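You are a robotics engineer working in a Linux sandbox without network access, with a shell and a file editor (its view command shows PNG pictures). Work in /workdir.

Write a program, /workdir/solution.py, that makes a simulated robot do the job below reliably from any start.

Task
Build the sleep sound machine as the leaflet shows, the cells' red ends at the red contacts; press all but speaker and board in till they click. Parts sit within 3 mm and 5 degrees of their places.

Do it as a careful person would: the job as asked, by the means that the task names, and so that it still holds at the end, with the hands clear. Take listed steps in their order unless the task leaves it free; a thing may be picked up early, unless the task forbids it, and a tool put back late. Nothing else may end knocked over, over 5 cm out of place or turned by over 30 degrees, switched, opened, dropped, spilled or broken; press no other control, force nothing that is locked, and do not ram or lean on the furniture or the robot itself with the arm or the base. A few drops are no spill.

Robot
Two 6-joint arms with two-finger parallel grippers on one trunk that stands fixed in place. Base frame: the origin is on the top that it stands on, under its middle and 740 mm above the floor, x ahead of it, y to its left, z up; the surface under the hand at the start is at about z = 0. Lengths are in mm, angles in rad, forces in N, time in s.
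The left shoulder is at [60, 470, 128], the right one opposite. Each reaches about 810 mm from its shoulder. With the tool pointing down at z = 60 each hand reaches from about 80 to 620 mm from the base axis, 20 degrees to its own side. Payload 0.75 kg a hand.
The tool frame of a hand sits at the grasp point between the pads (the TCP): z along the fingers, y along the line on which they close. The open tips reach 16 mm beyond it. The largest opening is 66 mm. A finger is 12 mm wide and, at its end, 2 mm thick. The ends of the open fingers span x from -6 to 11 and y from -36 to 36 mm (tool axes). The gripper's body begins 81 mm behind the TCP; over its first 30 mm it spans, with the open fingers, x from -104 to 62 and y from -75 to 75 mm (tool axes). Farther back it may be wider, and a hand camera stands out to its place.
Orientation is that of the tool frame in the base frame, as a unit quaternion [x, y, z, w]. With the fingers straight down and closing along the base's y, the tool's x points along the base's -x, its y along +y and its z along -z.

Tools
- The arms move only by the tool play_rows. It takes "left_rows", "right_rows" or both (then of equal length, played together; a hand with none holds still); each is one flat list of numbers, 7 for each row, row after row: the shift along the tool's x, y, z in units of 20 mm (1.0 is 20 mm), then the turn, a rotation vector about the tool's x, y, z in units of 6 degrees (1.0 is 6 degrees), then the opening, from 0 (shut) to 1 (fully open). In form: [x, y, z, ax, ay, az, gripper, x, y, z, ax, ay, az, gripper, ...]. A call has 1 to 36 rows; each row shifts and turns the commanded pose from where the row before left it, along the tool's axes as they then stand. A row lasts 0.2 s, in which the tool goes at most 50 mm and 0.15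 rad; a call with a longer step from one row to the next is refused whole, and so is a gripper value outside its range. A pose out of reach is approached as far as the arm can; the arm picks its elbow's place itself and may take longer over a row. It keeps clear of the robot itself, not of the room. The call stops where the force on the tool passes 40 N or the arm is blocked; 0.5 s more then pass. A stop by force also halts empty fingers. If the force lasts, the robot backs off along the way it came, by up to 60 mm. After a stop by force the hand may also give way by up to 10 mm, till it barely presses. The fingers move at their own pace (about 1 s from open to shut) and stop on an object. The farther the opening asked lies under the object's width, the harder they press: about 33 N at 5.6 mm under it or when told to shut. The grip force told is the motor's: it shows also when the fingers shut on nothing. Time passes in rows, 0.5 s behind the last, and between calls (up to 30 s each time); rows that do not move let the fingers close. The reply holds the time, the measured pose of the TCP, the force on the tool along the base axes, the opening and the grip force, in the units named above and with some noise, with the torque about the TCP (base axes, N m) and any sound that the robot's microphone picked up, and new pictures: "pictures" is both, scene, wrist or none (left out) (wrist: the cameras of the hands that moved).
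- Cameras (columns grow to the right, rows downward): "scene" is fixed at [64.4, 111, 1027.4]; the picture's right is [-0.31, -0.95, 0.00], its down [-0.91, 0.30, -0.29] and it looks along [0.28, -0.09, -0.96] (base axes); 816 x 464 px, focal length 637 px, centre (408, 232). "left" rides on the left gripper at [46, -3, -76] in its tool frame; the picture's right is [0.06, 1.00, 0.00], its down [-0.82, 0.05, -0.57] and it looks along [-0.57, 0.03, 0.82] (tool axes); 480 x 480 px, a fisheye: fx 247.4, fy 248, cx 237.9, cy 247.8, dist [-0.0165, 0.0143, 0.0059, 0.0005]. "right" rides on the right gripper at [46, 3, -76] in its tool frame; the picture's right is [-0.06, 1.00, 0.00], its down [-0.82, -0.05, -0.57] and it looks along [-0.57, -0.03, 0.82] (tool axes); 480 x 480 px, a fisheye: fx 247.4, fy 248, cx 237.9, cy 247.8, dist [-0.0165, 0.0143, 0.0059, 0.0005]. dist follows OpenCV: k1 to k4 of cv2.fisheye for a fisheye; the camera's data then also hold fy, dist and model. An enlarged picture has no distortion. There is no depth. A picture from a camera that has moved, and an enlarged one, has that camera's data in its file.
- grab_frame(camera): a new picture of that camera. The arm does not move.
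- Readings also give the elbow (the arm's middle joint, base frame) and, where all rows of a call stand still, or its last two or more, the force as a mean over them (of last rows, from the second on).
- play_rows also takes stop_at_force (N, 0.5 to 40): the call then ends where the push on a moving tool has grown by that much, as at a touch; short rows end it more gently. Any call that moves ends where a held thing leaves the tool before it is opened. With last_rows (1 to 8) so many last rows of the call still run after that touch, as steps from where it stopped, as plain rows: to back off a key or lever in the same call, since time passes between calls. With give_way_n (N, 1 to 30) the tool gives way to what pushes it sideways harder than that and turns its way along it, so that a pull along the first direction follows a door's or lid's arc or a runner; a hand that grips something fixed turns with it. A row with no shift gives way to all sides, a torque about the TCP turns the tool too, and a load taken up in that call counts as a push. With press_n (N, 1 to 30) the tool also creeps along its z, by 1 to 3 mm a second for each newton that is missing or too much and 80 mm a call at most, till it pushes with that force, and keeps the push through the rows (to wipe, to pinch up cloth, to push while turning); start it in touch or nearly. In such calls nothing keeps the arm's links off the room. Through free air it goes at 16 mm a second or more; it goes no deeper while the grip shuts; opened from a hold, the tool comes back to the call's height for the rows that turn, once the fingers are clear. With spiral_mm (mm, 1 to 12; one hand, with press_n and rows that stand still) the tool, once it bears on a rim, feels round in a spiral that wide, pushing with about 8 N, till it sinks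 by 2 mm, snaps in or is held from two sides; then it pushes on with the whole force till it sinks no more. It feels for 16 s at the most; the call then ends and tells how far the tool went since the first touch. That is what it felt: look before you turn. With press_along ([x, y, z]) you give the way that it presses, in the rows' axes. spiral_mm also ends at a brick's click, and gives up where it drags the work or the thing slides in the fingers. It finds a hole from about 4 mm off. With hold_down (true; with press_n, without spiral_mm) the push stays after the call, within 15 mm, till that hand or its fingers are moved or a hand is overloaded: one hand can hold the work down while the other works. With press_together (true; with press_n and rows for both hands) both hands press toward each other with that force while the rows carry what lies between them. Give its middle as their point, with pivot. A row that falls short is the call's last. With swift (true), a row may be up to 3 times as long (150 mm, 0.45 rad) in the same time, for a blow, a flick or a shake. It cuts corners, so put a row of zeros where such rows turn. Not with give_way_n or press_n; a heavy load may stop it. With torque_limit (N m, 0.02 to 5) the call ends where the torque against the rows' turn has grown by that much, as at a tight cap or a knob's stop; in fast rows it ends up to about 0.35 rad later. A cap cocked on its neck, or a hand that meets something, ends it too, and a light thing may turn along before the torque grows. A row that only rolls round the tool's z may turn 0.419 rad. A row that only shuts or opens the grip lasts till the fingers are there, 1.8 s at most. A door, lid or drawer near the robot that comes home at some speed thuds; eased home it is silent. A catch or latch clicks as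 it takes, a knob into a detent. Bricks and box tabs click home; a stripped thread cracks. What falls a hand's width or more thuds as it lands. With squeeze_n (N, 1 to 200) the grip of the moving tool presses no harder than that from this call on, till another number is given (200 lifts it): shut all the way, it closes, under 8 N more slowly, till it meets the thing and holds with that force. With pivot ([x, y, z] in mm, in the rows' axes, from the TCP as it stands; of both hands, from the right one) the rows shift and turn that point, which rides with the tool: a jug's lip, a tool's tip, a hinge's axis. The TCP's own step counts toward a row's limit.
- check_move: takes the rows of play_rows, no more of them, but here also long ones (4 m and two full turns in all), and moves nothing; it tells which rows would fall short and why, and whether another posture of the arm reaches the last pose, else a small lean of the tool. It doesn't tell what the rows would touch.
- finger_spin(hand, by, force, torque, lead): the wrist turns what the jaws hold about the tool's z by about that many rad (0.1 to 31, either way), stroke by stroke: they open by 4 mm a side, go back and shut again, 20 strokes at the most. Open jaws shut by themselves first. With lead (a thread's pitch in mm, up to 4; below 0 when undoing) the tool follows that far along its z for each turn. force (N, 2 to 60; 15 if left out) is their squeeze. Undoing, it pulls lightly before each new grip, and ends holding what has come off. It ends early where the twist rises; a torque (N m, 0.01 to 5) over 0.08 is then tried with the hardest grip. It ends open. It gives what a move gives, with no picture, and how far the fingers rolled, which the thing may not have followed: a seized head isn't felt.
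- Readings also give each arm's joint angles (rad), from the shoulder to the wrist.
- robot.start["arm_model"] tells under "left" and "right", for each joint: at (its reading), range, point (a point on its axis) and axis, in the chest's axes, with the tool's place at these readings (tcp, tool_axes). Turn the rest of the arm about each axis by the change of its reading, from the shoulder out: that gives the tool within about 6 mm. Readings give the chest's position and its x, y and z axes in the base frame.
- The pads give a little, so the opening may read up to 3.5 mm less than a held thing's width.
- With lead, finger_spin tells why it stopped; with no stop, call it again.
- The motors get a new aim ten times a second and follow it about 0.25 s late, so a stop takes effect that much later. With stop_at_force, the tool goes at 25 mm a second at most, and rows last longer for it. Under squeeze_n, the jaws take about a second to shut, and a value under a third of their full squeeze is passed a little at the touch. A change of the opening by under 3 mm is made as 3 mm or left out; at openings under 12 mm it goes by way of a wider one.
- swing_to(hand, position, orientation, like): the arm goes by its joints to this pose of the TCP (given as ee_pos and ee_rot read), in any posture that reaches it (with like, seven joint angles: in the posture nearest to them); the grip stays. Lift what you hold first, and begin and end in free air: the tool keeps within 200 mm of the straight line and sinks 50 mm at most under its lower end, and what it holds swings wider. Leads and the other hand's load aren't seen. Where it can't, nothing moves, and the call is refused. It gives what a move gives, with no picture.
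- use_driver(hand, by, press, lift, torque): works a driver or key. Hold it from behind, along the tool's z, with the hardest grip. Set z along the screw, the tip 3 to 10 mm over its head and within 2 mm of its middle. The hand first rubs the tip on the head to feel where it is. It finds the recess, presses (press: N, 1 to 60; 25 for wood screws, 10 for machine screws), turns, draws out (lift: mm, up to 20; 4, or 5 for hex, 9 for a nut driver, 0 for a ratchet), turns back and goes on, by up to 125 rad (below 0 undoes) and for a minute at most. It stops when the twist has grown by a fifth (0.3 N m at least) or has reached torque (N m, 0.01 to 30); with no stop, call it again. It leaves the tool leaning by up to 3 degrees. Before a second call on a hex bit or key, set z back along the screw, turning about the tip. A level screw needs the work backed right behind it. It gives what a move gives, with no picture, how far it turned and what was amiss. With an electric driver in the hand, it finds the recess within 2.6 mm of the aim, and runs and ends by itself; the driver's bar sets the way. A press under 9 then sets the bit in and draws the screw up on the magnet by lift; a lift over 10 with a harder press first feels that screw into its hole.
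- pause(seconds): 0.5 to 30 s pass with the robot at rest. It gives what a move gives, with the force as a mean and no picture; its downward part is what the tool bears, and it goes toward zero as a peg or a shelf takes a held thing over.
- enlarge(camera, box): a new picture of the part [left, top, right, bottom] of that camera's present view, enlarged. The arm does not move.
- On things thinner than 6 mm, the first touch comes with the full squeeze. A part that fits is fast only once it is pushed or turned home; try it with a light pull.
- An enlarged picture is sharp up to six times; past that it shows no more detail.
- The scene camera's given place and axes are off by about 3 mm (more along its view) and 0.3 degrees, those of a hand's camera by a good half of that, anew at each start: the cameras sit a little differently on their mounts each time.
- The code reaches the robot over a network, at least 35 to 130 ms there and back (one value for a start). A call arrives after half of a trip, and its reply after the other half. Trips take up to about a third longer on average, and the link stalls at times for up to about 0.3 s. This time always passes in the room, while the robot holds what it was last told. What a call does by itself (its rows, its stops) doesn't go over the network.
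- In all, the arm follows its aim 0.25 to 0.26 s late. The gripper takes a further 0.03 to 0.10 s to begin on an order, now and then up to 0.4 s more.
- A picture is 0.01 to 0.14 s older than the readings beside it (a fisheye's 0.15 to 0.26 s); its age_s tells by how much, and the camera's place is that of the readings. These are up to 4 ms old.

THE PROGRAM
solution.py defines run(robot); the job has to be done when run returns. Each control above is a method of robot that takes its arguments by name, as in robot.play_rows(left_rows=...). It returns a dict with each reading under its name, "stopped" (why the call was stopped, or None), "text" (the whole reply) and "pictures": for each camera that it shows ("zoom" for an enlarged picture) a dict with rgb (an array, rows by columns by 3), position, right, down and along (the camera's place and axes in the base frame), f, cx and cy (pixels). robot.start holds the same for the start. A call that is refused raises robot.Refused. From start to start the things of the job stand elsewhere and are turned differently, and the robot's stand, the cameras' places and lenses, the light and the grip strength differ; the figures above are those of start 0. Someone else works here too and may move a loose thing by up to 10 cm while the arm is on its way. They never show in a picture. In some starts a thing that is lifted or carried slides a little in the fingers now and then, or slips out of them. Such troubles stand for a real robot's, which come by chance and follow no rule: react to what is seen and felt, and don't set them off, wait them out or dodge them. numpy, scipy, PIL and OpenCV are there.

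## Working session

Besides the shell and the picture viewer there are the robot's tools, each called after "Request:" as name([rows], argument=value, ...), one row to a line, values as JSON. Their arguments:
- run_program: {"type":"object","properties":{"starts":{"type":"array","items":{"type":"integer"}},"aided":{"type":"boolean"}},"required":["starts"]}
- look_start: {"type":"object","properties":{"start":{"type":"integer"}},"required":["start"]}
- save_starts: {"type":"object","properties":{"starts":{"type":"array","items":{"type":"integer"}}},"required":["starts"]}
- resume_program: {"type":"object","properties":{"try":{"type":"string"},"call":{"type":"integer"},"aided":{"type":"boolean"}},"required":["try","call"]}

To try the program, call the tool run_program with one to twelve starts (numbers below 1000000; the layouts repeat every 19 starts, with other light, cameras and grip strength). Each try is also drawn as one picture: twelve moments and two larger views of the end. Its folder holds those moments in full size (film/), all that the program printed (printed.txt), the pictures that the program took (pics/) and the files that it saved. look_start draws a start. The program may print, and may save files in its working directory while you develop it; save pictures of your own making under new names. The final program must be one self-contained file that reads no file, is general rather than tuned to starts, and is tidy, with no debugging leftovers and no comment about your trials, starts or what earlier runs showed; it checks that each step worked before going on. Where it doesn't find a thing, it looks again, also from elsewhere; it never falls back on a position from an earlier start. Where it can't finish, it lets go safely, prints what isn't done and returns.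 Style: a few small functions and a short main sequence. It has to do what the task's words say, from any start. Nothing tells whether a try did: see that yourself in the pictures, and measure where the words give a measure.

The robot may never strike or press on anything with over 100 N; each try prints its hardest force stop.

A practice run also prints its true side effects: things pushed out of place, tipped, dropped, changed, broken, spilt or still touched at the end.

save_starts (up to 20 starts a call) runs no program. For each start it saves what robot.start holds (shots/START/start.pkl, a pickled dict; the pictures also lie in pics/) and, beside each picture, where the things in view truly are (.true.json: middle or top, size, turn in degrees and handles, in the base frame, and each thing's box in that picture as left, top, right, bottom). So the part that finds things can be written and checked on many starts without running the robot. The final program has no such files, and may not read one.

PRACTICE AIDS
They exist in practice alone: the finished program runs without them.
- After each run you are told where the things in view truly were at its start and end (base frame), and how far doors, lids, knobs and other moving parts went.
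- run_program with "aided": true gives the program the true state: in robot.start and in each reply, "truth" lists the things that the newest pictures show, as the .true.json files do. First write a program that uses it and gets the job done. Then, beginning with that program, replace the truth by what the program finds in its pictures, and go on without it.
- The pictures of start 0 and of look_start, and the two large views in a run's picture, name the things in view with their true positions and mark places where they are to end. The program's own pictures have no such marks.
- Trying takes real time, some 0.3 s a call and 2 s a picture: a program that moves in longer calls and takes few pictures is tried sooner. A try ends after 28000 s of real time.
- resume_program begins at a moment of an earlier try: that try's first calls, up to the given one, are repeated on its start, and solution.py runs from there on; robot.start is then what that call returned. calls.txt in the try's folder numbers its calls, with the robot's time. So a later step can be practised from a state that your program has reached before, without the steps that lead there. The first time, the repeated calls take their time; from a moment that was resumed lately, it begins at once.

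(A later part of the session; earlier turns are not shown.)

```bash
cd /workdir; wc -l src/*.py; cat src/d_arm.py src/e_job.py
```

```text
  164 src/a_geometry.py
  119 src/b_parts.py
  262 src/c_vision.py
  164 src/d_arm.py
  448 src/e_job.py
 1157 total
# ---------------------------------------------------------------- moving and looking

def line(A, B, step):
    change = to_vector(inv(A) @ B)
    count = int(max(np.linalg.norm(change[:3]) / step, np.linalg.norm(change[3:]) / .1)) + 1
    return [blend(A, B, (k + 1) / count) for k in range(count)]


def within_reach(side, T):
    w = wrist(side, T)
    return at(*w[:2] * min(0, np.sqrt(596**2 - w[2]**2) / np.hypot(*w[:2]) - 1)) @ T


def sweep(side, A, B):
    """A path that arcs round the trunk and turns the hand as its joints allow."""
    ends = np.array([[np.hypot(*T[:2, 3]), np.arctan2(T[1, 3], T[0, 3]), T[2, 3], *joints(side, T)] for T in (A, B)])
    path = [A]
    for t in np.linspace(0, 1, 201)[1:]:
        out, bearing, z, *q = np.array([1 - t, t]) @ ends
        T = within_reach(side, frame(forward(side, q)[0][:3, :3], about(2, bearing) @ [out, 0, z]))
        change = to_vector(inv(path[-1]) @ T)
        if t == 1 or np.linalg.norm(change[:3]) > 30 or np.linalg.norm(change[3:]) > .11:
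            path.append(T)
    return path[1:]


def viewpoint(side, point, distance, spin=0, sideways=0, lean=0):
    """A tool pose from which the hand's camera looks at a point; angles in degrees."""
    s, way, choices = SIDES[side], point - shoulder(side), []
    for pitch, twist in product(range(-30, 60, 5), range(-60, 61, 20)):
        R = (about(2, np.arctan2(way[1], way[0])) @ about(1, np.pi - pitch * DEG)
             @ about(0, s * sideways * DEG) @ about(2, -s * (spin + twist) * DEG))
        T = frame(R, point - R @ (camera_mount(side)[:3, 3] + distance * np.array([-.15, 0, .99])))
        choices.append((awkwardness(side, T, OPEN) + .2 * abs(pitch - lean) + .4 * abs(twist) + over(85 - T[2, 3]), T))
    return least(choices)[1]


class Arm:
    """An arm and what it has seen. Its poses are true ones: the errors of its readings are taken out."""

    def __init__(self, robot, side):
        self.robot, self.side, self.reply = robot, side, robot.start
        self.lens = robot.start['pictures'][side]
        self.errors = np.zeros(12)  # of the six joint readings, then of the camera's mount
        self.lag = np.zeros(6)      # by which the joints stay behind on the way down
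        self.command, self.opening, self.hold, self.clicked = self.reading(), OPEN, None, False
        self.chassis, self.grey = None, None  # the machine's pose and the table's colour, as this camera sees them
        self.loose, self.to_search = [], []   # parts seen lying about, and places still to look at
        self.snags = []                       # where the fingers have caught on something

    def reading(self):
        return frame(Rotation.from_quat(self.reply[self.side + '_ee_rot']).as_matrix(), self.reply[self.side + '_ee_pos'])

    def width(self):
        return self.reply[self.side + '_gripper_width']

    def offset(self, T, angles):
        return forward(self.side, joints(self.side, T) + angles)[0]

    def pose(self):
        return self.offset(self.reading(), self.errors[:6])

    def aim(self):
        return self.offset(self.command, self.errors[:6] - self.lag)

    def camera(self, reading, errors):
        return self.offset(reading, errors[:6]) @ camera_mount(self.side) @ to_pose(errors[6:12])

    def play(self, path, **options):
        """Goes through these poses, a row each. Tells whether it came to the end."""
        for first in range(0, len(path), 36):
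            rows = []
            for T in path[first:first + 36]:
                row = (to_vector(inv(self.command) @ self.offset(T, self.lag - self.errors[:6])) / ROW_UNIT).round(2)
                self.command = self.command @ to_pose(row * ROW_UNIT)
                rows += [*row.tolist(), self.opening / OPEN]
            self.reply = self.robot.play_rows(**{self.side + '_rows': rows}, **options)
            for sound in re.findall(r'\b(snap|click|pop)', self.reply['text']):
                self.clicked = sound != 'pop'
            if self.reply['stopped'] or 'out of reach' in self.reply['text']:
                self.command = self.reading()
                return False
        return True

    def follow(self, path):
        if not self.play(path + path[-1:]):
            raise Trouble(f"the {self.side} arm was stopped: {self.reply['stopped'] or 'out of reach'}")

    def move(self, T, step=6):
        self.follow(line(self.aim(), T, step))

    def set_opening(self, opening):
        self.opening = min(opening, OPEN)
        self.play([self.aim()])

    def travel(self, T, height=115):
        A = self.aim()
        A_up, T_up = [within_reach(self.side, at(z=over(height - X[2, 3])) @ X) for X in (A, T)]
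        self.follow(line(A, A_up, 12) + sweep(self.side, A_up, T_up) + line(T_up, T, 12))

    def park(self):
        T = frame(about(1, np.pi), (340, 430 * SIDES[self.side], 200))
        if apart(self.aim(), T) > 20:
            self.travel(T)

    def descend(self, T, up, farther=0):
        """Comes down to T and farther, at a steady pace and with a run-up that takes up the joints' friction."""
        heights = np.linspace(18, -farther, round(10 + farther / 2))
        path = [self.offset(at(*up * height) @ T, [0, -.0025 * over(height), 0, 0, 0, 0]) for height in heights]
        return self.play(line(self.aim(), path[0], 10) + path)

    def settle(self, T, up, shares=(1, .5, .35)):
        """Comes down to T several times, and learns how far the joints lag."""
        for share in shares:
            if not self.descend(T, up):
                raise Trouble('the hand met something')
            note('settle', self.pose()[:3, 3] - T[:3, 3])  # dev
            self.lag += share * (joints(self.side, T) - joints(self.side, self.pose()))

    def height_over(self, T):
        return self.pose()[2, 3] - T[2, 3]

    def bear(self, T, force):
        """With the tool held up near T, aims so far beyond that the soft joints press straight down with this force."""
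        rest = at(z=self.height_over(T)) @ T
        gives = forward(self.side, joints(self.side, rest))[1] @ [0, 0, -force] / STIFFNESS
        done = self.play(line(self.aim(), self.offset(rest, gives), 3))  # dev
        note('push', force, self, T)  # dev
        return done  # dev
        return self.play(line(self.aim(), self.offset(rest, gives), 3))  # final

    def cover_hand(self, picture, tool):
        """Marks what the fingers hide in a picture that is taken with the tool at this pose."""
        finger = np.array([[9.5, -.3, 16.5], [-3, -.3, 16.5], [9.5, 3, 16.5], [-14, -.3, -50],
                           [22, -.3, -40], [22, 30, -40], [-14, 30, -40]]) + [0, self.width() / 2, 0]
        for y in BOTH:
            picture.fill(picture.hidden, tool, finger * [1, y, 1], 1)
        return picture

    def look(self, points, target=None):
        """An enlarged picture of these points. The hand's load counts as in the way, unless it is the target."""
        camera = self.camera(self.reading(), self.errors)
        P = apply(inv(camera), points)
        P = P[:, :2] / np.maximum(P[:, 2:], 1)
        low, high = np.clip(P.min(0), -1.3, 1.1), np.clip(P.max(0), -1.1, 1.3)
        (u, v), half = (low + high) / 2, max(.16, (high - low).max() / 2)
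        ends = fisheye_pixels(self.lens, np.array([[[u + x * half, v + y * half, 1] for x in BOTH] for y in BOTH]))
        box = np.clip([ends[:, 0, 0].max(), ends[0, :, 1].max(), ends[:, 1, 0].min(), ends[1, :, 1].min()], 0, 480)
        shot = self.robot.enlarge(camera=self.side, box=box.astype(int).tolist())['pictures']['zoom']
        rgb = cv2.GaussianBlur(shot['rgb'].astype(np.float32), (0, 0), .6)
        picture = Picture(rgb, shot['f'], (shot['cx'], shot['cy']), camera).shrunk(np.mean(points, 0), 6)
        if self.hold and self.hold.part is not target:
            picture.hide(self.hold.part.shape, self.pose() @ self.hold.in_hand @ self.hold.part.axes)
        note('look', self, picture)  # dev
        return self.cover_hand(picture, self.pose())

    def look_at(self, part, pose, margin):
        return self.look(apply(pose @ part.axes, corners(part.shape, margin)), part)

    def look_around(self, place, half=150):
        self.travel(viewpoint(self.side, np.r_[place[:2], 0], 2.1 * half), 130)
        return self.look([[place[0] + x * half, place[1] + y * half, 0] for x in BOTH for y in BOTH])


# ---------------------------------------------------------------- finding the chassis and the parts

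MIDDLE = [(295, 25), (295, 160), (295, -110), (400, 25), (200, 25)]
STATIONS = {'left': [(290, 270), (410, 330), (170, 300), (300, 120), (320, 440), (430, 150)],
            'right': [(290, -230), (130, -290), (410, -290), (300, -80), (300, -400), (-20, -260), (170, -150)]}
CALIBRATION_VIEWS = [(210, 60, 0, 15), (180, 130, -20, 10), (170, 70, 20, 35), (160, 0, -25, 10),
                     (170, -70, -10, 40), (160, -130, 15, 0), (150, -20, 20, 10), (160, 110, 10, -10)]
LIKELY_ERRORS = np.array([1e-5, .005, .005, .05, .05, .07, 1.5, 1.5, 3, .003, .003, .003])


def on_table(point):
    return point[0] < 480 and np.hypot(*point[:2]) > 100


def beside_machine(arm, point):
    return on_table(point) and clearance(CHASSIS[:1], apply(inv(arm.chassis), [[*point[:2], 0]])).min() > 3


def sightings(arm, parts, tilt=0):
    """Yields where the machine seems to be: around its last place first, then all over the middle of the table."""
    for place in ([] if arm.chassis is None else [arm.chassis[:2, 3]]) + MIDDLE:
        yield from map(levelled, locate(arm.look_around(place), arm.grey, machine(parts), place, 150, on_table, tilt))
    raise Trouble('the chassis is not to be seen')


def view_past_load(arm, chassis, parts):
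    """A tool pose over the seat from which much of the machine shows beside the part in the hand."""
    hold, points, choices = arm.hold, apply(chassis, corners(machine(parts).shape)), []
    choose_seat(arm.side, hold, parts, chassis)
    T = at(z=hold.part.hover + 32) @ chassis @ hold.seat @ inv(hold.in_hand)
    picture = arm.cover_hand(Picture(np.zeros((200, 200, 3)), 85, (100, 100), camera_mount(arm.side)), np.eye(4))
    picture.hide(hold.part.shape, hold.in_hand @ hold.part.axes)
    for x, y in product((35, 0, -35, -70), (0, -40, 40, -80, 80)):
        view = within_reach(arm.side, at(*T[:2, :3] @ [x, y, 0]) @ T)
        shown = picture.shows(picture.pixels(inv(view), points)).mean()
        hidden = 100 * over(.7 - shown) + 1000 * over(.3 - shown)
        choices.append((hidden + .3 * np.hypot(x, y) + awkwardness(arm.side, view, OPEN), view))
    return least(choices)[1]


def measure_machine(arm, parts):
    """Measures the machine from close by, and searches for it if it is not where it was. Gives the picture."""
    whole = machine(parts)
    for tried, pose in enumerate(chain([arm.chassis], sightings(arm, parts))):
        if arm.hold:
            arm.travel(view_past_load(arm, pose, parts))
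        else:
            arm.travel(viewpoint(arm.side, pose[:3, 3] + [0, 0, 25], 160, 60, 0, 15), 100)
            arm.set_opening(OPEN)
        picture = arm.look_at(whole, pose, 10)
        for doubt in (5, 5, .7):
            pose, match = measure(picture, whole, levelled(pose), [doubt, doubt, .4, .003, .003, .012 * doubt])
        if match > (.42 if tried else .55):
            arm.chassis = pose
            return picture


def explain_views(arm, views):
    """Sets the errors and the chassis' place that explain the views best. Tells whether they do so well."""
    floor = np.diag(np.square([.2, .2, .2, .002, .002, .001]))
    weights = [np.linalg.inv(np.linalg.cholesky(4 * np.linalg.inv(precision + 1e-3 * np.eye(6)) + floor))
               for *_, precision in views]

    def misfits(x):
        each = [weight @ to_vector(inv(at(*x[12:14], yaw=x[14])) @ arm.camera(reading, x) @ inv(picture.pose) @ pose)
                for (reading, picture, pose, _), weight in zip(views, weights)]
        return np.concatenate(each + [x[:12] / LIKELY_ERRORS])

    best = least_squares(misfits, np.r_[arm.errors, arm.chassis[:2, 3], yaw_of(arm.chassis)],
                         x_scale=np.r_[LIKELY_ERRORS, 1, 1, .01], loss='soft_l1')
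    arm.errors, arm.chassis = best.x[:12], at(*best.x[12:14], yaw=best.x[14])
    note('cal', best.x, np.sqrt((best.fun.reshape(-1, 6) ** 2).mean(1)))  # dev
    return (best.fun.reshape(-1, 6) ** 2).mean(1).max() < 10


def view_from_all_sides(arm, chassis):
    """Takes views of the bare chassis, and learns the arm's errors a little better from each."""
    views = []
    for view in CALIBRATION_VIEWS:
        with suppress(Trouble):
            arm.travel(viewpoint(arm.side, arm.chassis[:3, 3] + [0, 0, 12], *view), 90)
        picture = arm.look_at(chassis, arm.chassis, 25 if len(views) < 2 else 10)
        found = locate(picture, None, chassis, arm.chassis[:2, 3], 30, tilt=.06) if len(views) < 3 else []
        pose, match, precision = max((fit(picture, CHASSIS, pose, spread([1.5, 1.5, 2, .02, .02, .01]))
                                      for pose in found + [arm.chassis]), key=lambda result: result[1])
        if match > .5:
            views.append((arm.reading(), picture, pose, precision))
            if not explain_views(arm, views):
                return []
    return views


def calibrate(arm, parts):
    """Learns the errors of an arm's joint readings and camera mount, and the table's colour."""
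    for _ in range(4):
        arm.errors, views = np.zeros(12), []
        arm.chassis = next(sightings(arm, parts, tilt=.07))
        for reading, picture, _, _ in view_from_all_sides(arm, machine(parts)):
            picture.pose = arm.camera(reading, arm.errors)
            pose, match, precision = fit(picture, CHASSIS, arm.chassis, spread([1, 1, 1, .01, .01, .01]))
            views += [(reading, picture, pose, precision)] if match > .5 else []
            note('fit', picture, 'cal', CHASSIS, arm.chassis, pose, match)  # dev
        if len(views) >= 7 and explain_views(arm, views):
            arm.grey = np.median([chroma_around(picture, machine(parts), pose) for _, picture, pose, _ in views], 0)
            return
    raise Trouble(f'the views of the {arm.side} camera do not agree')


def survey(arm, parts, place):
    """Notes the parts that lie around a place."""
    picture = arm.look_around(place)
    for part in {p.name: p for p in parts if p.side == arm.side and not p.placed}.values():
        for pose in locate(picture, arm.grey, part, place, 150, lambda point: beside_machine(arm, point)):
            arm.loose = [seen for seen in arm.loose if apart(seen[1], pose) > 12] + [(part, pose)]
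    note('survey', place, arm.loose)  # dev


def find(arm, part, parts):
    """Where such a part has been seen. If nowhere, it looks at the places that are left to search."""
    while not any(kind.name == part.name for kind, _ in arm.loose):
        if not arm.to_search:
            raise Trouble(f'no {part.name} is to be seen')
        survey(arm, parts, arm.to_search.pop(0))
    _, pose = arm.loose.pop([kind.name for kind, _ in arm.loose].index(part.name))
    arm.to_search.insert(0, pose[:2, 3])
    return pose


# ---------------------------------------------------------------- picking

SLACK = 11


@dataclass
class Hold:
    part: Part
    pads: np.ndarray           # the point between the pads that touches the part, in the tool frame
    in_hand: np.ndarray        # the part's pose in the tool frame
    width: float
    origin: np.ndarray = None  # the part's pose where it is taken up
    seat: np.ndarray = None    # and on the chassis, turned as suits the arm
    strain: float = 0          # how awkward the arm is at the seat


def ways_to_hold(part):
    """Yields each grip, with the hand upright or leaning, and how much that counts against it."""
    for pitch in (0, -8, 8, -16, 16, -24, 24, -32, 32):
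        for point, depth, closing, width in part.grips:
            pads = at(3.3, 0, TIP - depth + 5 * abs(np.sin(pitch * DEG)))
            for roll in (0, -8, 8) if part.shape is CELL else (0,):
                for flip in (0, 180) if part.period else (0,):
                    R = about(2, (closing + flip) * DEG) @ about(1, np.pi + pitch * DEG) @ about(0, roll * DEG)
                    cost = .35 * abs(pitch) + .6 * abs(roll) + 5 * (point[2] - part.grips[0][0][2])
                    yield cost, Hold(part, pads, pads @ inv(frame(R, point)), width)


def best_turn(side, hold, pose, rise, obstacles):
    """The least awkward of the poses that look the same, and how awkward it is."""
    def cost(turned):
        T, opening = turned @ inv(hold.in_hand), min(hold.width + SLACK, OPEN)
        return (awkwardness(side, T, opening, obstacles) + awkwardness(side, at(z=rise) @ T, opening)
                + .01 * abs(joints(side, T)[5]))

    turns = [pose @ at(yaw=angle * DEG) for angle in range(0, 360, hold.part.period or 15)]
    return least((cost(turned), turned) for turned in turns)


def choose_seat(side, hold, parts, chassis):
    built = [(machine(parts).shape, chassis)]
    hold.strain, seat = best_turn(side, hold, chassis @ hold.part.seat, hold.part.hover + 25, built)
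    hold.seat = inv(chassis) @ seat


def plan_hold(arm, part, pose, parts, chassis):
    """The grip that best suits both the place where the part lies and its seat."""
    near = [(p.shape, T @ p.axes) for p, T in arm.loose if apart(T, pose) < 160] + [(SNAG, T) for T in arm.snags]
    best = (np.inf, None)
    for cost, hold in ways_to_hold(part):
        if cost < best[0]:
            to_take, hold.origin = best_turn(arm.side, hold, pose, 30, near)
            choose_seat(arm.side, hold, parts, chassis)
            best = least([best, (cost + to_take + hold.strain, hold)])
    note('plan', part.name, best[0], best[1])  # dev
    return best[1]


def approach(arm, part, parts):
    """Brings the hand over such a part, makes sure that it is still there, and gives the grip for it."""
    for _ in range(8):
        pose = find(arm, part, parts)
        hold, arm.opening = plan_hold(arm, part, pose, parts, arm.chassis), OPEN
        if not beside_machine(arm, pose[:3, 3]):
            return hold
        arm.travel(within_reach(arm.side, hold.origin @ inv(hold.in_hand) @ at(z=-75)))
        found = locate(arm.look_at(part, pose, 30), arm.grey, part, pose[:2, 3], 25, leeway=.2)
        if found:
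            return plan_hold(arm, part, min(found, key=lambda T: apart(T, pose)), parts, arm.chassis)
    raise Trouble(f'no {part.name} is where it seemed to be')


def check_grip(arm, hold):
    if not .8 * hold.width - 1 < arm.width() < hold.width + .7:
        raise Trouble(f'the fingers are {arm.width()} mm apart on the {hold.part.name}')


def grasp(arm, hold):
    """Measures a part from close above and closes the fingers on it."""
    part, tool = hold.part, inv(hold.in_hand)
    arm.opening = min(hold.width + SLACK, OPEN)
    hover = 8 + apply(part.axes, corners(part.shape))[:, 2].max() - apply(tool, [0, 0, TIP])[2]
    arm.travel(hold.origin @ at(z=hover + 14) @ tool, 85)
    sigmas = [1, 1, .2 + 12 * part.tilt, part.tilt / 3, part.tilt / 3, .03 if part.period else 1e-3]
    pose, match = measure(arm.look_at(part, hold.origin, 6), part, hold.origin, sigmas)
    if match < .16:
        raise Trouble(f'the {part.name} is no longer under the hand')
    arm.settle(pose @ at(z=hover) @ tool, pose[:3, 2], (.8, .5))
    arm.descend(pose @ at(z=hover) @ tool, pose[:3, 2], hover)
    note('grasp', arm.pose()[:3, 3] - (pose @ tool)[:3, 3])  # dev
    centred = hold.in_hand[1, 3]
    hold.origin, hold.in_hand = pose, inv(arm.pose()) @ pose
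    hold.in_hand[1, 3] = centred
    arm.set_opening(0)
    note('width', arm.width())  # dev
    if arm.width() >= hold.width + .7:
        arm.snags += [levelled(arm.pose() @ at(3.3, y * (hold.width + SLACK) / 2, TIP)) for y in BOTH]
    check_grip(arm, hold)


def measure_in_hand(arm, hold, way=UP, swing=.08):
    """Measures how the part sits in the fingers, also if it has slid some way or swung. Tells whether it shows."""
    check_grip(arm, hold)
    before, pads = arm.pose() @ hold.in_hand, inv(hold.in_hand) @ hold.pads
    picture = arm.look_at(hold.part, before, 10)
    slid, _ = measure(picture.shrunk(before[:3, 3], 3), hold.part, before, [.5, .3, .4, .01, swing, .02], pads, 4 * way)
    (pose, match), (other, other_match) = [measure(picture, hold.part, T, [.5, .3, .4, .008, .015, .01], pads)
                                           for T in (before, slid)]
    note('slid', match, other_match, to_vector(inv(pads) @ inv(before) @ other @ pads))  # dev
    if other_match > 1.1 * match + .03:
        pose, match = other, other_match
    note('held', to_vector(inv(pads) @ inv(before) @ pose @ pads), match)  # dev
    hold.in_hand = inv(arm.pose()) @ pose
    return match > .3


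def lift(arm, hold):
    if not measure_in_hand(arm, hold, np.cross(arm.pose()[:3, 1], UP), .02):
        raise Trouble('it does not sit in the fingers as it should')
    arm.hold = hold
    arm.move(hold.origin @ at(z=40) @ inv(hold.in_hand), 5)
    measure_in_hand(arm, hold)


def release(arm):
    arm.set_opening(arm.width() + SLACK)
    arm.hold = None
    arm.move(at(z=48) @ arm.pose(), 4)


def set_down(arm, pose):
    """Lowers what the hand holds toward this pose, till it bears on something."""
    T = pose @ inv(arm.hold.in_hand)
    arm.travel(at(z=40) @ T, 115 if apart(arm.aim(), T) > 20 else 0)
    for height in range(30, -10, -4):
        arm.move(at(z=height) @ T, 2)
        if arm.height_over(T) > height + 5:
            break
    arm.bear(T, 2)


def let_go(arm):
    """Puts back what the hand still holds, or notes where it was lost, and rises."""
    with suppress(Trouble):
        if arm.hold and arm.width() > 3:
            set_down(arm, arm.hold.origin)
        elif arm.hold:
            arm.to_search.insert(0, arm.pose()[:2, 3])
    with suppress(Trouble):
        release(arm)


# ---------------------------------------------------------------- fitting

NUDGES = [(0, 0), (0, 0), (1.2, 0), (-1.2, 0), (0, 1.2), (0, -1.2), (1.5, 1.5), (-1.5, -1.5), (1.5, -1.5), (-1.5, 1.5)]


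def line_up(arm, parts):
    """Measures machine and part anew and hovers over the seat. Gives the tool's pose with the part home."""
    hold = arm.hold
    measure_machine(arm, parts)
    measure_in_hand(arm, hold)
    arm.settle(at(z=hold.part.hover) @ arm.chassis @ hold.seat @ inv(hold.in_hand), UP)
    if not measure_in_hand(arm, hold):
        raise Trouble('it no longer sits in the fingers as it should')
    return arm.chassis @ hold.seat @ inv(hold.in_hand)


def looks_seated(arm):
    """Whether the held part is down in its seat, and has not just been pushed up in the fingers."""
    measure_in_hand(arm, arm.hold)
    part, off = arm.hold.part, (arm.pose() @ arm.hold.in_hand - arm.chassis @ arm.hold.seat)[:3, 3]
    note('off', off)  # dev
    return np.hypot(*off[:2]) < 3 and off[2] < (part.catch + 1.5 if part.catch else part.proud)


def press(arm, T, firm, most):
    """Pushes down at T ever harder: with `firm` newtons at least, and on till the part has clicked."""
    for force in range(8, most + 1, 4):
        if not arm.bear(T, force) or (force >= firm and arm.clicked):
            break
    arm.bear(T, 1)


def insert(arm, parts):
    """Lowers the held part into its seat and presses it in. If it stands on a rim, it tries again a little aside."""
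    part = arm.hold.part
    for nudge in NUDGES:
        T = at(*nudge) @ line_up(arm, parts)
        arm.descend(at(z=part.hover) @ T, UP, part.hover - part.catch + 1.5)
        note('push', 0, arm, T)  # dev
        arm.bear(T, 4)
        if arm.height_over(T) < part.proud:
            if part.catch:
                press(arm, T, 12, 32)
            if arm.clicked or looks_seated(arm):
                return
        arm.move(at(z=part.hover + 15) @ T)
    raise Trouble(f'the {part.name} does not go into its seat')


def press_with_fingertips(arm, part, point, parts):
    spot, built = apply(arm.chassis @ part.seat, point), [(machine(parts).shape, at(z=-4) @ arm.chassis)]
    choices = []
    for pitch, yaw in product(range(-24, 25, 8), range(0, 360, 15)):
        T = frame(about(2, yaw * DEG) @ about(1, np.pi + pitch * DEG), spot) @ at(5 * np.sign(pitch) - 3.3, 0, -TIP)
        choices.append((abs(pitch) + awkwardness(arm.side, T, 0, built) + abs(joints(arm.side, T)[5]), T))
    T, arm.opening = least(choices)[1], 0
    arm.travel(at(z=45) @ T, 100)
    arm.settle(at(z=12) @ T, UP, (.7,))
    arm.descend(at(z=12) @ T, UP, 12)
    press(arm, T, 20, 48)
    arm.move(at(z=35) @ T)


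def inspect(arm, part, parts):
    """Looks at a part that has been let go in its seat. Gives its pose, or None if it does not show there."""
    picture = measure_machine(arm, parts)
    seat = arm.chassis @ part.seat
    pose, match = measure(picture, part, seat, [1.5, 1.5, 2, .03, .03, .03 if part.period else 1e-3])
    note('seated', part.name, to_vector(inv(seat) @ pose), match)  # dev
    return pose if match > .45 else None


def finish(arm, part, parts):
    """Presses a placed part home with the fingertips where that is needed, and checks it."""
    pose = inspect(arm, part, parts)
    if part.shape is CELL or (part.catch and not arm.clicked and pose is not None):
        for point in part.presses:
            press_with_fingertips(arm, part, point, parts)
        pose = inspect(arm, part, parts)
    off = np.full(6, np.inf) if pose is None else to_vector(inv(arm.chassis @ part.seat) @ pose)
    in_place = np.linalg.norm(off[:3]) < 2.5 and np.linalg.norm(off[3:]) < 4 * DEG
    part.placed = part.home = arm.clicked if part.catch else in_place
    if not part.home:
        arm.loose += [] if pose is None else [(part, pose)]
        raise Trouble('it is not home')


def bring_closer(arms, hold, parts):
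    """The other hand slides the machine toward the one that cannot reach a seat."""
    arm, (helper,) = arms[hold.part.side], [a for a in arms.values() if a.side != hold.part.side]
    way = (shoulder(arm.side) - arm.chassis[:3, 3])[:2]
    for distance in range(10, 160, 3):
        shift = at(*way * distance / np.linalg.norm(way))
        if plan_hold(arm, hold.part, hold.origin, parts, shift @ arm.chassis).strain < 25:
            break
    arm.park()
    measure_machine(helper, parts)
    with suppress(Trouble):
        grasp(helper, plan_hold(helper, machine(parts), helper.chassis, parts, helper.chassis))
        goal = shift @ helper.pose()
        for share in (1, .7, .7, .7):
            helper.move(at(*share * (goal - helper.pose())[:2, 3], 2 * (share == 1)) @ helper.aim(), 2)
            note('slide', (goal - helper.pose())[:3, 3])  # dev
        helper.bear(helper.pose(), 4)
    release(helper)
    take_over(arms, arm.side, parts)


def mount(arms, part, parts):
    """Fits one part. Whatever goes wrong, it lets go, looks again and goes on from what it sees."""
    arm = arms[part.side]
    arm.clicked, arm.to_search, arm.snags = False, [], []
    for _ in range(6):
        arm.to_search += STATIONS[arm.side] * (not arm.to_search)
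        try:
            if not part.placed:
                hold = approach(arm, part, parts)
                if hold.strain > 60:
                    bring_closer(arms, hold, parts)
                    continue
                grasp(arm, hold)
                lift(arm, hold)
                insert(arm, parts)
                part.placed = True
                release(arm)
            return finish(arm, part, parts)
        except Trouble as why:
            print(f'{part.name}: {why}')
            let_go(arm)
    raise Trouble(f'the {part.name} could not be fitted')


def take_over(arms, side, parts):
    """One arm makes room, and the other one finds the machine."""
    for arm in arms.values():
        if arm.side != side:
            arm.park()
    (calibrate if arms[side].grey is None else measure_machine)(arms[side], parts)


def build(arms, parts):
    if arms['left'].grey is None:  # dev
        take_over(arms, 'right', parts)  # dev
        take_over(arms, 'left', parts)  # dev
    take_over(arms, 'right', parts)  # final
    take_over(arms, 'left', parts)  # final
    for part in parts:
        if part.placed:  # dev
            continue  # dev
        note('state', arms, parts)  # dev
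        if part.shape is COVER:
            take_over(arms, 'right', parts)
        mount(arms, part, parts)


def run(robot):
    parts, arms = parts_in_order(), {side: Arm(robot, side) for side in SIDES}  # final
    parts, arms = note('resume') or (parts_in_order(), {side: Arm(robot, side) for side in SIDES})  # dev
    try:
        build(arms, parts)
        print('The sleep sound machine is built.')
    except (Trouble, robot.Refused) as why:
        print(f'Stopped: {why}. Not fitted:', ', '.join(part.name for part in parts if not part.home))
    for arm in arms.values():
        with suppress(Trouble, robot.Refused):
            if arm.hold:
                let_go(arm)
            arm.park()
```

```bash
cd /workdir; cat src/a_geometry.py src/b_parts.py
```

```text
"""Builds the sleep sound machine with two arms, guided by their hand cameras.

Each arm first learns the errors of its joint readings from several views of the chassis. Every part
is then found by its colour, measured by the edges of its shape, picked, measured again in the
fingers, lowered into its seat and pressed till it clicks. Poses are 4 x 4 matrices, lengths in mm.
"""
import re
from contextlib import suppress
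from dataclasses import dataclass, field
from functools import cache
from itertools import chain, product

import cv2
import numpy as np
from scipy import fft
from scipy.optimize import least_squares
from scipy.spatial.transform import Rotation

DEG = np.pi / 180
BOTH = (-1, 1)
UP = np.array([0, 0, 1.])
SIDES = {'left': 1, 'right': -1}
note = lambda *a, **k: None  # dev


class Trouble(Exception):
    """A step did not work."""


# ---------------------------------------------------------------- poses

def frame(R=np.eye(3), p=(0, 0, 0)):
    T = np.eye(4)
    T[:3, :3], T[:3, 3] = R, p
    return T


def about(axis, angle):
    """The turn about x, y or z (0, 1, 2)."""
    R, i, j = np.eye(3), (axis + 1) % 3, (axis + 2) % 3
    R[i, i] = R[j, j] = np.cos(angle)
    R[j, i], R[i, j] = np.sin(angle), -np.sin(angle)
    return R


def at(x=0, y=0, z=0, yaw=0):
    return frame(about(2, yaw), (x, y, z))


def inv(T):
    return frame(T[:3, :3].T, -T[:3, :3].T @ T[:3, 3])


def apply(T, points):
    return np.asarray(points, float) @ T[:3, :3].T + T[:3, 3]


def to_vector(T):
    return np.r_[T[:3, 3], Rotation.from_matrix(T[:3, :3]).as_rotvec()]


def to_pose(v):
    return frame(Rotation.from_rotvec(v[3:]).as_matrix(), v[:3])


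def blend(A, B, t):
    return A @ to_pose(to_vector(inv(A) @ B) * t)


def yaw_of(T):
    return np.arctan2(T[1, 0], T[0, 0])


def levelled(T):
    return at(*T[:2, 3], yaw=yaw_of(T))


def apart(A, B):
    return np.linalg.norm(A[:2, 3] - B[:2, 3])


def over(v):
    return np.maximum(v, 0)


def least(choices):
    """The choice whose first item, its cost, is the least."""
    return min(choices, key=lambda choice: choice[0])


def spread(sigmas, F=np.eye(4)):
    """The covariance of a pose whose errors are `sigmas` along and about the axes of its frame F."""
    R, p = F[:3, :3], F[:3, 3]
    root = np.block([[R, np.cross(p, R.T).T], [0 * R, R]]) * sigmas
    return root @ root.T


# ---------------------------------------------------------------- the arms' build

ELBOW_OFFSET, LINK, HAND, TIP = 59.55, 300, 199.65, 16
STIFFNESS = np.array([400, 380, 200, 80, 80, 80]) * 1e3
ROW_UNIT = np.array([20] * 3 + [6 * DEG] * 3)
OPEN = 66


def shoulder(side):
    return np.array([60, 470. * SIDES[side], 128])


def forward(side, q):
    """The tool's pose at these joint angles, and how its position moves with each joint."""
    s, R, p, axes, pivots = SIDES[side], np.eye(3), shoulder(side), [], []
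    links = [(0, 0, 0), (ELBOW_OFFSET, 0, LINK), (0, 0, LINK), (0, 0, 0), (0, 0, 0), (0, 0, HAND)]
    for angle, axis, link in zip(q, (2, 1, 1, 2, 1, 2), links):
        sign = -s if axis == 2 else 1
        axes.append(sign * R[:, axis])
        pivots.append(p)
        R = R @ about(axis, sign * angle)
        p = p + R @ link
    return frame(R, p), np.cross(axes, p - pivots)


def wrist(side, T):
    return T[:3, 3] - HAND * T[:3, 2] - shoulder(side)


def joints(side, T):
    s, w, upper = SIDES[side], wrist(side, T), np.hypot(ELBOW_OFFSET, LINK)
    heading, out, far = np.arctan2(w[1], w[0]), np.hypot(w[0], w[1]), np.linalg.norm(w)
    lean = np.arctan2(out, w[2]) - np.arccos(np.clip((upper**2 + far**2 - LINK**2) / (2 * upper * far), -1, 1))
    fore = np.arctan2(out - upper * np.sin(lean), w[2] - upper * np.cos(lean))
    lift = lean - np.arctan2(ELBOW_OFFSET, LINK)
    M = (about(2, heading) @ about(1, fore)).T @ T[:3, :3]
    return np.array([-s * heading, lift, fore - lift, -s * np.arctan2(M[1, 2], M[0, 2]),
                     np.arccos(np.clip(M[2, 2], -1, 1)), -s * np.arctan2(M[2, 1], -M[2, 0])])


@cache
def camera_mount(side):
    s = SIDES[side]
    R = Rotation.align_vectors([[.0603 * s, .9982, 0], [-.5736, .0346 * s, .8184]], [[1, 0, 0], [0, 0, 1]])[0]
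    return frame(R.as_matrix(), [46.3, -2.75 * s, -75.6])


def hand_points(opening):
    """Points on the hand's outside in the tool frame: 24 on the fingers' ends, then the rest."""
    ends = [[x, y * (opening / 2 + thick * k), z] for y in BOTH for k in (0, 1)
            for z, thick, xs in ((TIP, 2, (-2.7, 9.3)), (4, 6.5, (-4.5, 12)), (-10, 12, (-6, 15))) for x in xs]
    roots = [[x, y * (opening / 2 + 25), -40] for x in (-14, 22) for y in BOTH]
    body = [[x, y, z] for x in (-104, -60, -20, 20, 62) for y in (-75, -38, 0, 38, 75) for z in (-81, -111)]
    return np.array(ends + roots + body)


def awkwardness(side, T, opening, obstacles=()):
    """How bad a tool pose is: far reach, elbow out, joints near their stops, the hand close to things."""
    q, reach, P = joints(side, T), np.linalg.norm(wrist(side, T)), apply(T, hand_points(opening))
    elbow = (25 - LINK * np.sin(q[1])) * abs(np.sin(q[0])) + 50 * abs(np.cos(q[0]))
    cost = .15 * over(reach - 560) + 10 * over(reach - 592) + .3 * over(elbow - 70) + 2 * over(elbow - 105)
    cost += 1e3 * over([abs(q[3]) - 2.75, abs(q[5]) - 2.75, q[4] - 2.05, .35 - q[4], q[2] - 2.9]).sum()
    cost += 3 * over(80 - np.hypot(*P.T[:2]).min()) + 1.5 * over(118 - np.hypot(*(P - shoulder(side)).T[:2]).min())
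    cost += .2 * over(P[:, 0].max() - 460) + 5 * over(25 - P[24:, 2].min())
    return cost + sum(over(4 - clearance(shape, apply(inv(X), P)).min()) ** 2 for shape, X in obstacles)


# ---------------------------------------------------------------- the parts

PLAIN, DARK, RED, GREEN, PURPLE, CREAM, BLUE, TEAL, ORANGE = range(9)
# How a surface of each colour differs from a plain one in log red, green and blue, where that is sure.
CONTRAST = np.array([[0, 0, 0], [-1, -1, -1], [1.2, -.6, -.6], [-.9, .9, 0], [.2, -.9, .7],
                     [0, 0, 0], [0, 0, 0], [-.9, .45, .45], [1.1, 0, -1.1]])
# Each colour's direction in (log red / green, log blue / green) from the table's grey, and its least strength.
HUES = {RED: (1, 0, .3), GREEN: (-.87, -.5, .07), PURPLE: (.5, .87, .25), CREAM: (.65, -.76, .035),
        BLUE: (-.74, .67, .24), TEAL: (-1, -.06, .2), ORANGE: (.73, -.68, .25)}
AROUND = np.array([[np.cos(a), np.sin(a)] for a in (np.arange(180) + .5) * 2 * DEG])


def block(x, y, half_x, half_y, bottom, top, colour, corner=0, bevel=0, rounded=False):
    """An upright solid. A shape is an array of these; one without height is a mark or a hole."""
    return [x, y, half_x, half_y, corner, bottom, top, colour, bevel, rounded]


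def disc(x, y, radius, bottom, top, colour, bevel=0):
    return block(x, y, radius, radius, bottom, top, colour, radius, bevel)


def outline(solid):
    return solid[:2] + np.sign(AROUND) * (solid[2:4] - solid[4]) + solid[4] * AROUND


def corners(shape, margin=0):
    return np.array([[*p, z] for s in shape for p in (outline(s) + margin * AROUND)[7::15] for z in s[5:7]])


def clearance(shape, points):
    middle = np.c_[shape[:, :2], shape[:, 5:7].mean(1)]
    d = np.abs(points[:, None] - middle) - np.c_[shape[:, 2:4] - shape[:, 4:5], shape[:, 6] - middle[:, 2]]
    return np.maximum(np.linalg.norm(over(d[..., :2]), axis=2) - shape[:, 4], d[..., 2])


def moved(shape, T):
    return shape + np.r_[T[:2, 3], 0, 0, 0, T[2, 3], T[2, 3], 0, 0, 0]


CHASSIS = np.array([
    block(0, 0, 80, 29, 0, 5.56, DARK, 9), block(0, 0, 76.6, 25.6, 5.56, 9.65, DARK, 5.8, 1.2, True),
    disc(-50, 0, 16, 9.65, 21, DARK), disc(-50, 0, 13.9, 21, 21, DARK),
    *[disc(x, 17 * s, 4, 9.65, 26, DARK) for x in (-12, 68) for s in BOTH],
    *[disc(x, -17, 2, 26, 31.5, DARK) for x in (-12, 68)],
    *[block(x, y * s, 2.8, 1.34, 9.65, 16.7, DARK) for x in (9, 47) for y in (4, 22) for s in BOTH],
    *[block(x, 13 * s, 1.5, 5, 9.65, 22.3, colour) for x, colour in ((.55, DARK), (55.9, RED)) for s in BOTH],
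    *[block(38.9, 13 * s, *half, 9.65, 9.65, RED) for half in ((3.95, .96), (.96, 3.95)) for s in BOTH]])
CELL = np.array([disc(0, 0, 6.9, -25, 12.15, PURPLE), disc(0, 0, 6.9, 12.15, 23.95, RED)])
SPEAKER = np.array([disc(0, 0, 22.5, 20.7, 29.7, PLAIN), disc(0, 0, 20.35, 29.7, 29.7, DARK)])
SHAFTS = np.array([disc(-35, 0, 2, 7, 22.6, PLAIN), *[disc(x, -10, 3, 7, 26.4, PLAIN) for x in (-8, 28)]])
BOARD = np.array([
    block(0, 0, 46, 23, 0, 0, GREEN), *[disc(40 * s, -17, 2.4, 0, 0, PLAIN) for s in BOTH], *SHAFTS,
    block(-35, 0, 3.9, 3.9, 0, 7, DARK), *[block(x, -10, 5.9, 5.9, 0, 7, PLAIN) for x in (-8, 28)],
    block(10, 15, 13.4, 4.95, 0, 8, DARK, 3.7), block(-20, 12, 6, 4, 0, 1.5, DARK), disc(32, 8, 3, 0, 8.3, DARK)])
COVER = np.array([
    block(0, 0, 79.9, 28.9, 0, 37.4, CREAM, 9, 1.84, True), block(38, 15, 14, 5.5, 37.4, 37.4, DARK),
    disc(-50, 0, 22.55, 37.4, 40.8, CREAM), disc(-50, 0, 19.15, 40.8, 40.8, PLAIN),
    disc(-7, 0, 3.5, 37.4, 37.4, DARK), *[disc(x, -10, 4.6, 37.4, 37.4, DARK) for x in (20, 56)]])
GRILLE = np.array([disc(0, 0, 23.5, 5.7, 15, BLUE, 2.3)])
CARTRIDGE = np.array([block(0, 0, 13, 4.5, 8.4, 37, TEAL, 1.8, 1)])
BUTTON = np.array([disc(0, 0, 7, 0, 13, ORANGE, 1)])
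KNOB = np.array([disc(0, 0, 10.87, 0, 15.85, DARK, .92)])
SNAG = np.array([disc(0, 0, 9, 0, 12, PLAIN)])  # what a finger may have caught on: a piece of a tray's rim


@dataclass(eq=False)
class Part:
    name: str
    shape: np.ndarray
    colours: list            # what it is found by
    least_match: float       # below this a sighting is not trusted
    grips: list              # each: point, how far the tips pass it, direction of closing, width
    side: str = None         # the hand that fits it
    seat: np.ndarray = field(default_factory=frame)  # its place on the chassis
    hover: float = 0         # the height over the seat at which it is lined up,
    proud: float = 0         # above which it stands on a rim,
    catch: float = 0         # and at which its catch holds it up till it is pressed; 0 if it has none
    presses: list = ()       # where fingertips can press it home
    period: int = 360        # degrees after which it looks the same; 0 if it is round
    rests_at: float = 0      # its origin over the surface that it lies on
    tilt: float = .004       # how far from level it may lie
    axes: np.ndarray = field(default_factory=frame)  # of its shape
    placed: bool = False     # it has been let go in its seat,
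    home: bool = False       # and checked there


def parts_in_order():
    """The leaflet's steps."""
    cells = [Part('cell', CELL, [PURPLE, RED], 1.1, [((0, 0, 0), 3.5, 0, 14)], 'left', at(28, y, 16.7), 17, 8, 3,
                  [(-14, 0, 7), (14, 0, 7)], rests_at=7, axes=frame(about(1, np.pi / 2))) for y in (13, -13)]
    speaker = Part('speaker', SPEAKER, [DARK], 1.6, [((0, 0, 26), 15, 0, 45)], 'left', at(-50, 0, 9.65), 16, 4, period=0)
    board = Part('board', BOARD, [GREEN], 1, [((-8, -10, 4.5), 2.5, closing, 11.8) for closing in (0, 90)],
                 'left', at(28, 0, 27.6), 12, 3, rests_at=10, tilt=.13)
    cover = Part('cover', COVER, [CREAM], 1.35, [((0, 0, 26), 10, 0, 58)], 'right', at(0, 0, 5.56), 36, 8, 2.5,
                 [(-17, 0, 37.4), (38, -3, 37.4)])
    grille = Part('grille', GRILLE, [BLUE], .95, [((0, 0, 10), 4.5, 0, 47)], 'right', at(-50, 0, 40.7), 11, 4.5, 2,
                  [(0, 0, 15)], period=0)
    cartridge = Part('cartridge', CARTRIDGE, [TEAL], 1, [((0, 0, 27), 8, 0, 9), ((0, 0, 27), 8, 90, 26)],
                     'right', at(38, 15, 28.8), 19, 10, 4, [(0, 0, 37)], period=180, rests_at=.5)
    button = Part('button', BUTTON, [ORANGE], 1, [((0, 0, 9), 4.5, 0, 14)], 'right', at(-7, 0, 43.2), 12, 5, 2,
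                  [(0, 0, 13)], period=0)
    knobs = [Part('knob', KNOB, [DARK], 1.2, [((0, 0, z), 4, 0, 21.7) for z in (10, 13)], 'right', at(x, -10, 44),
                  15, 7, 1.5, [(0, 0, 16)], period=0) for x in (20, 56)]
    return [*cells, speaker, board, cover, grille, cartridge, button, *knobs]


def machine(parts):
    """The chassis with what has been placed on it so far, as one part."""
    placed = [p for p in parts if p.placed and p.shape is not CELL]
    shape, colours = CHASSIS, [DARK] + [GREEN for p in placed if p.shape is BOARD]
    if any(p.shape is COVER for p in placed):
        _, board, *placed = placed
        shafts = moved(SHAFTS, board.seat)
        shafts[:, 5] = placed[0].seat[2, 3] + COVER[0, 6]
        shape, colours = np.vstack([CHASSIS[:1], shafts]), [CREAM] + [BLUE for p in placed if p.shape is GRILLE]
    shape = np.vstack([shape] + [moved(p.shape, p.seat) for p in placed])
    return Part('chassis', shape, colours, .9 if placed else 1.2, [((0, 0, 6), 3.5, 0, 58)])
```

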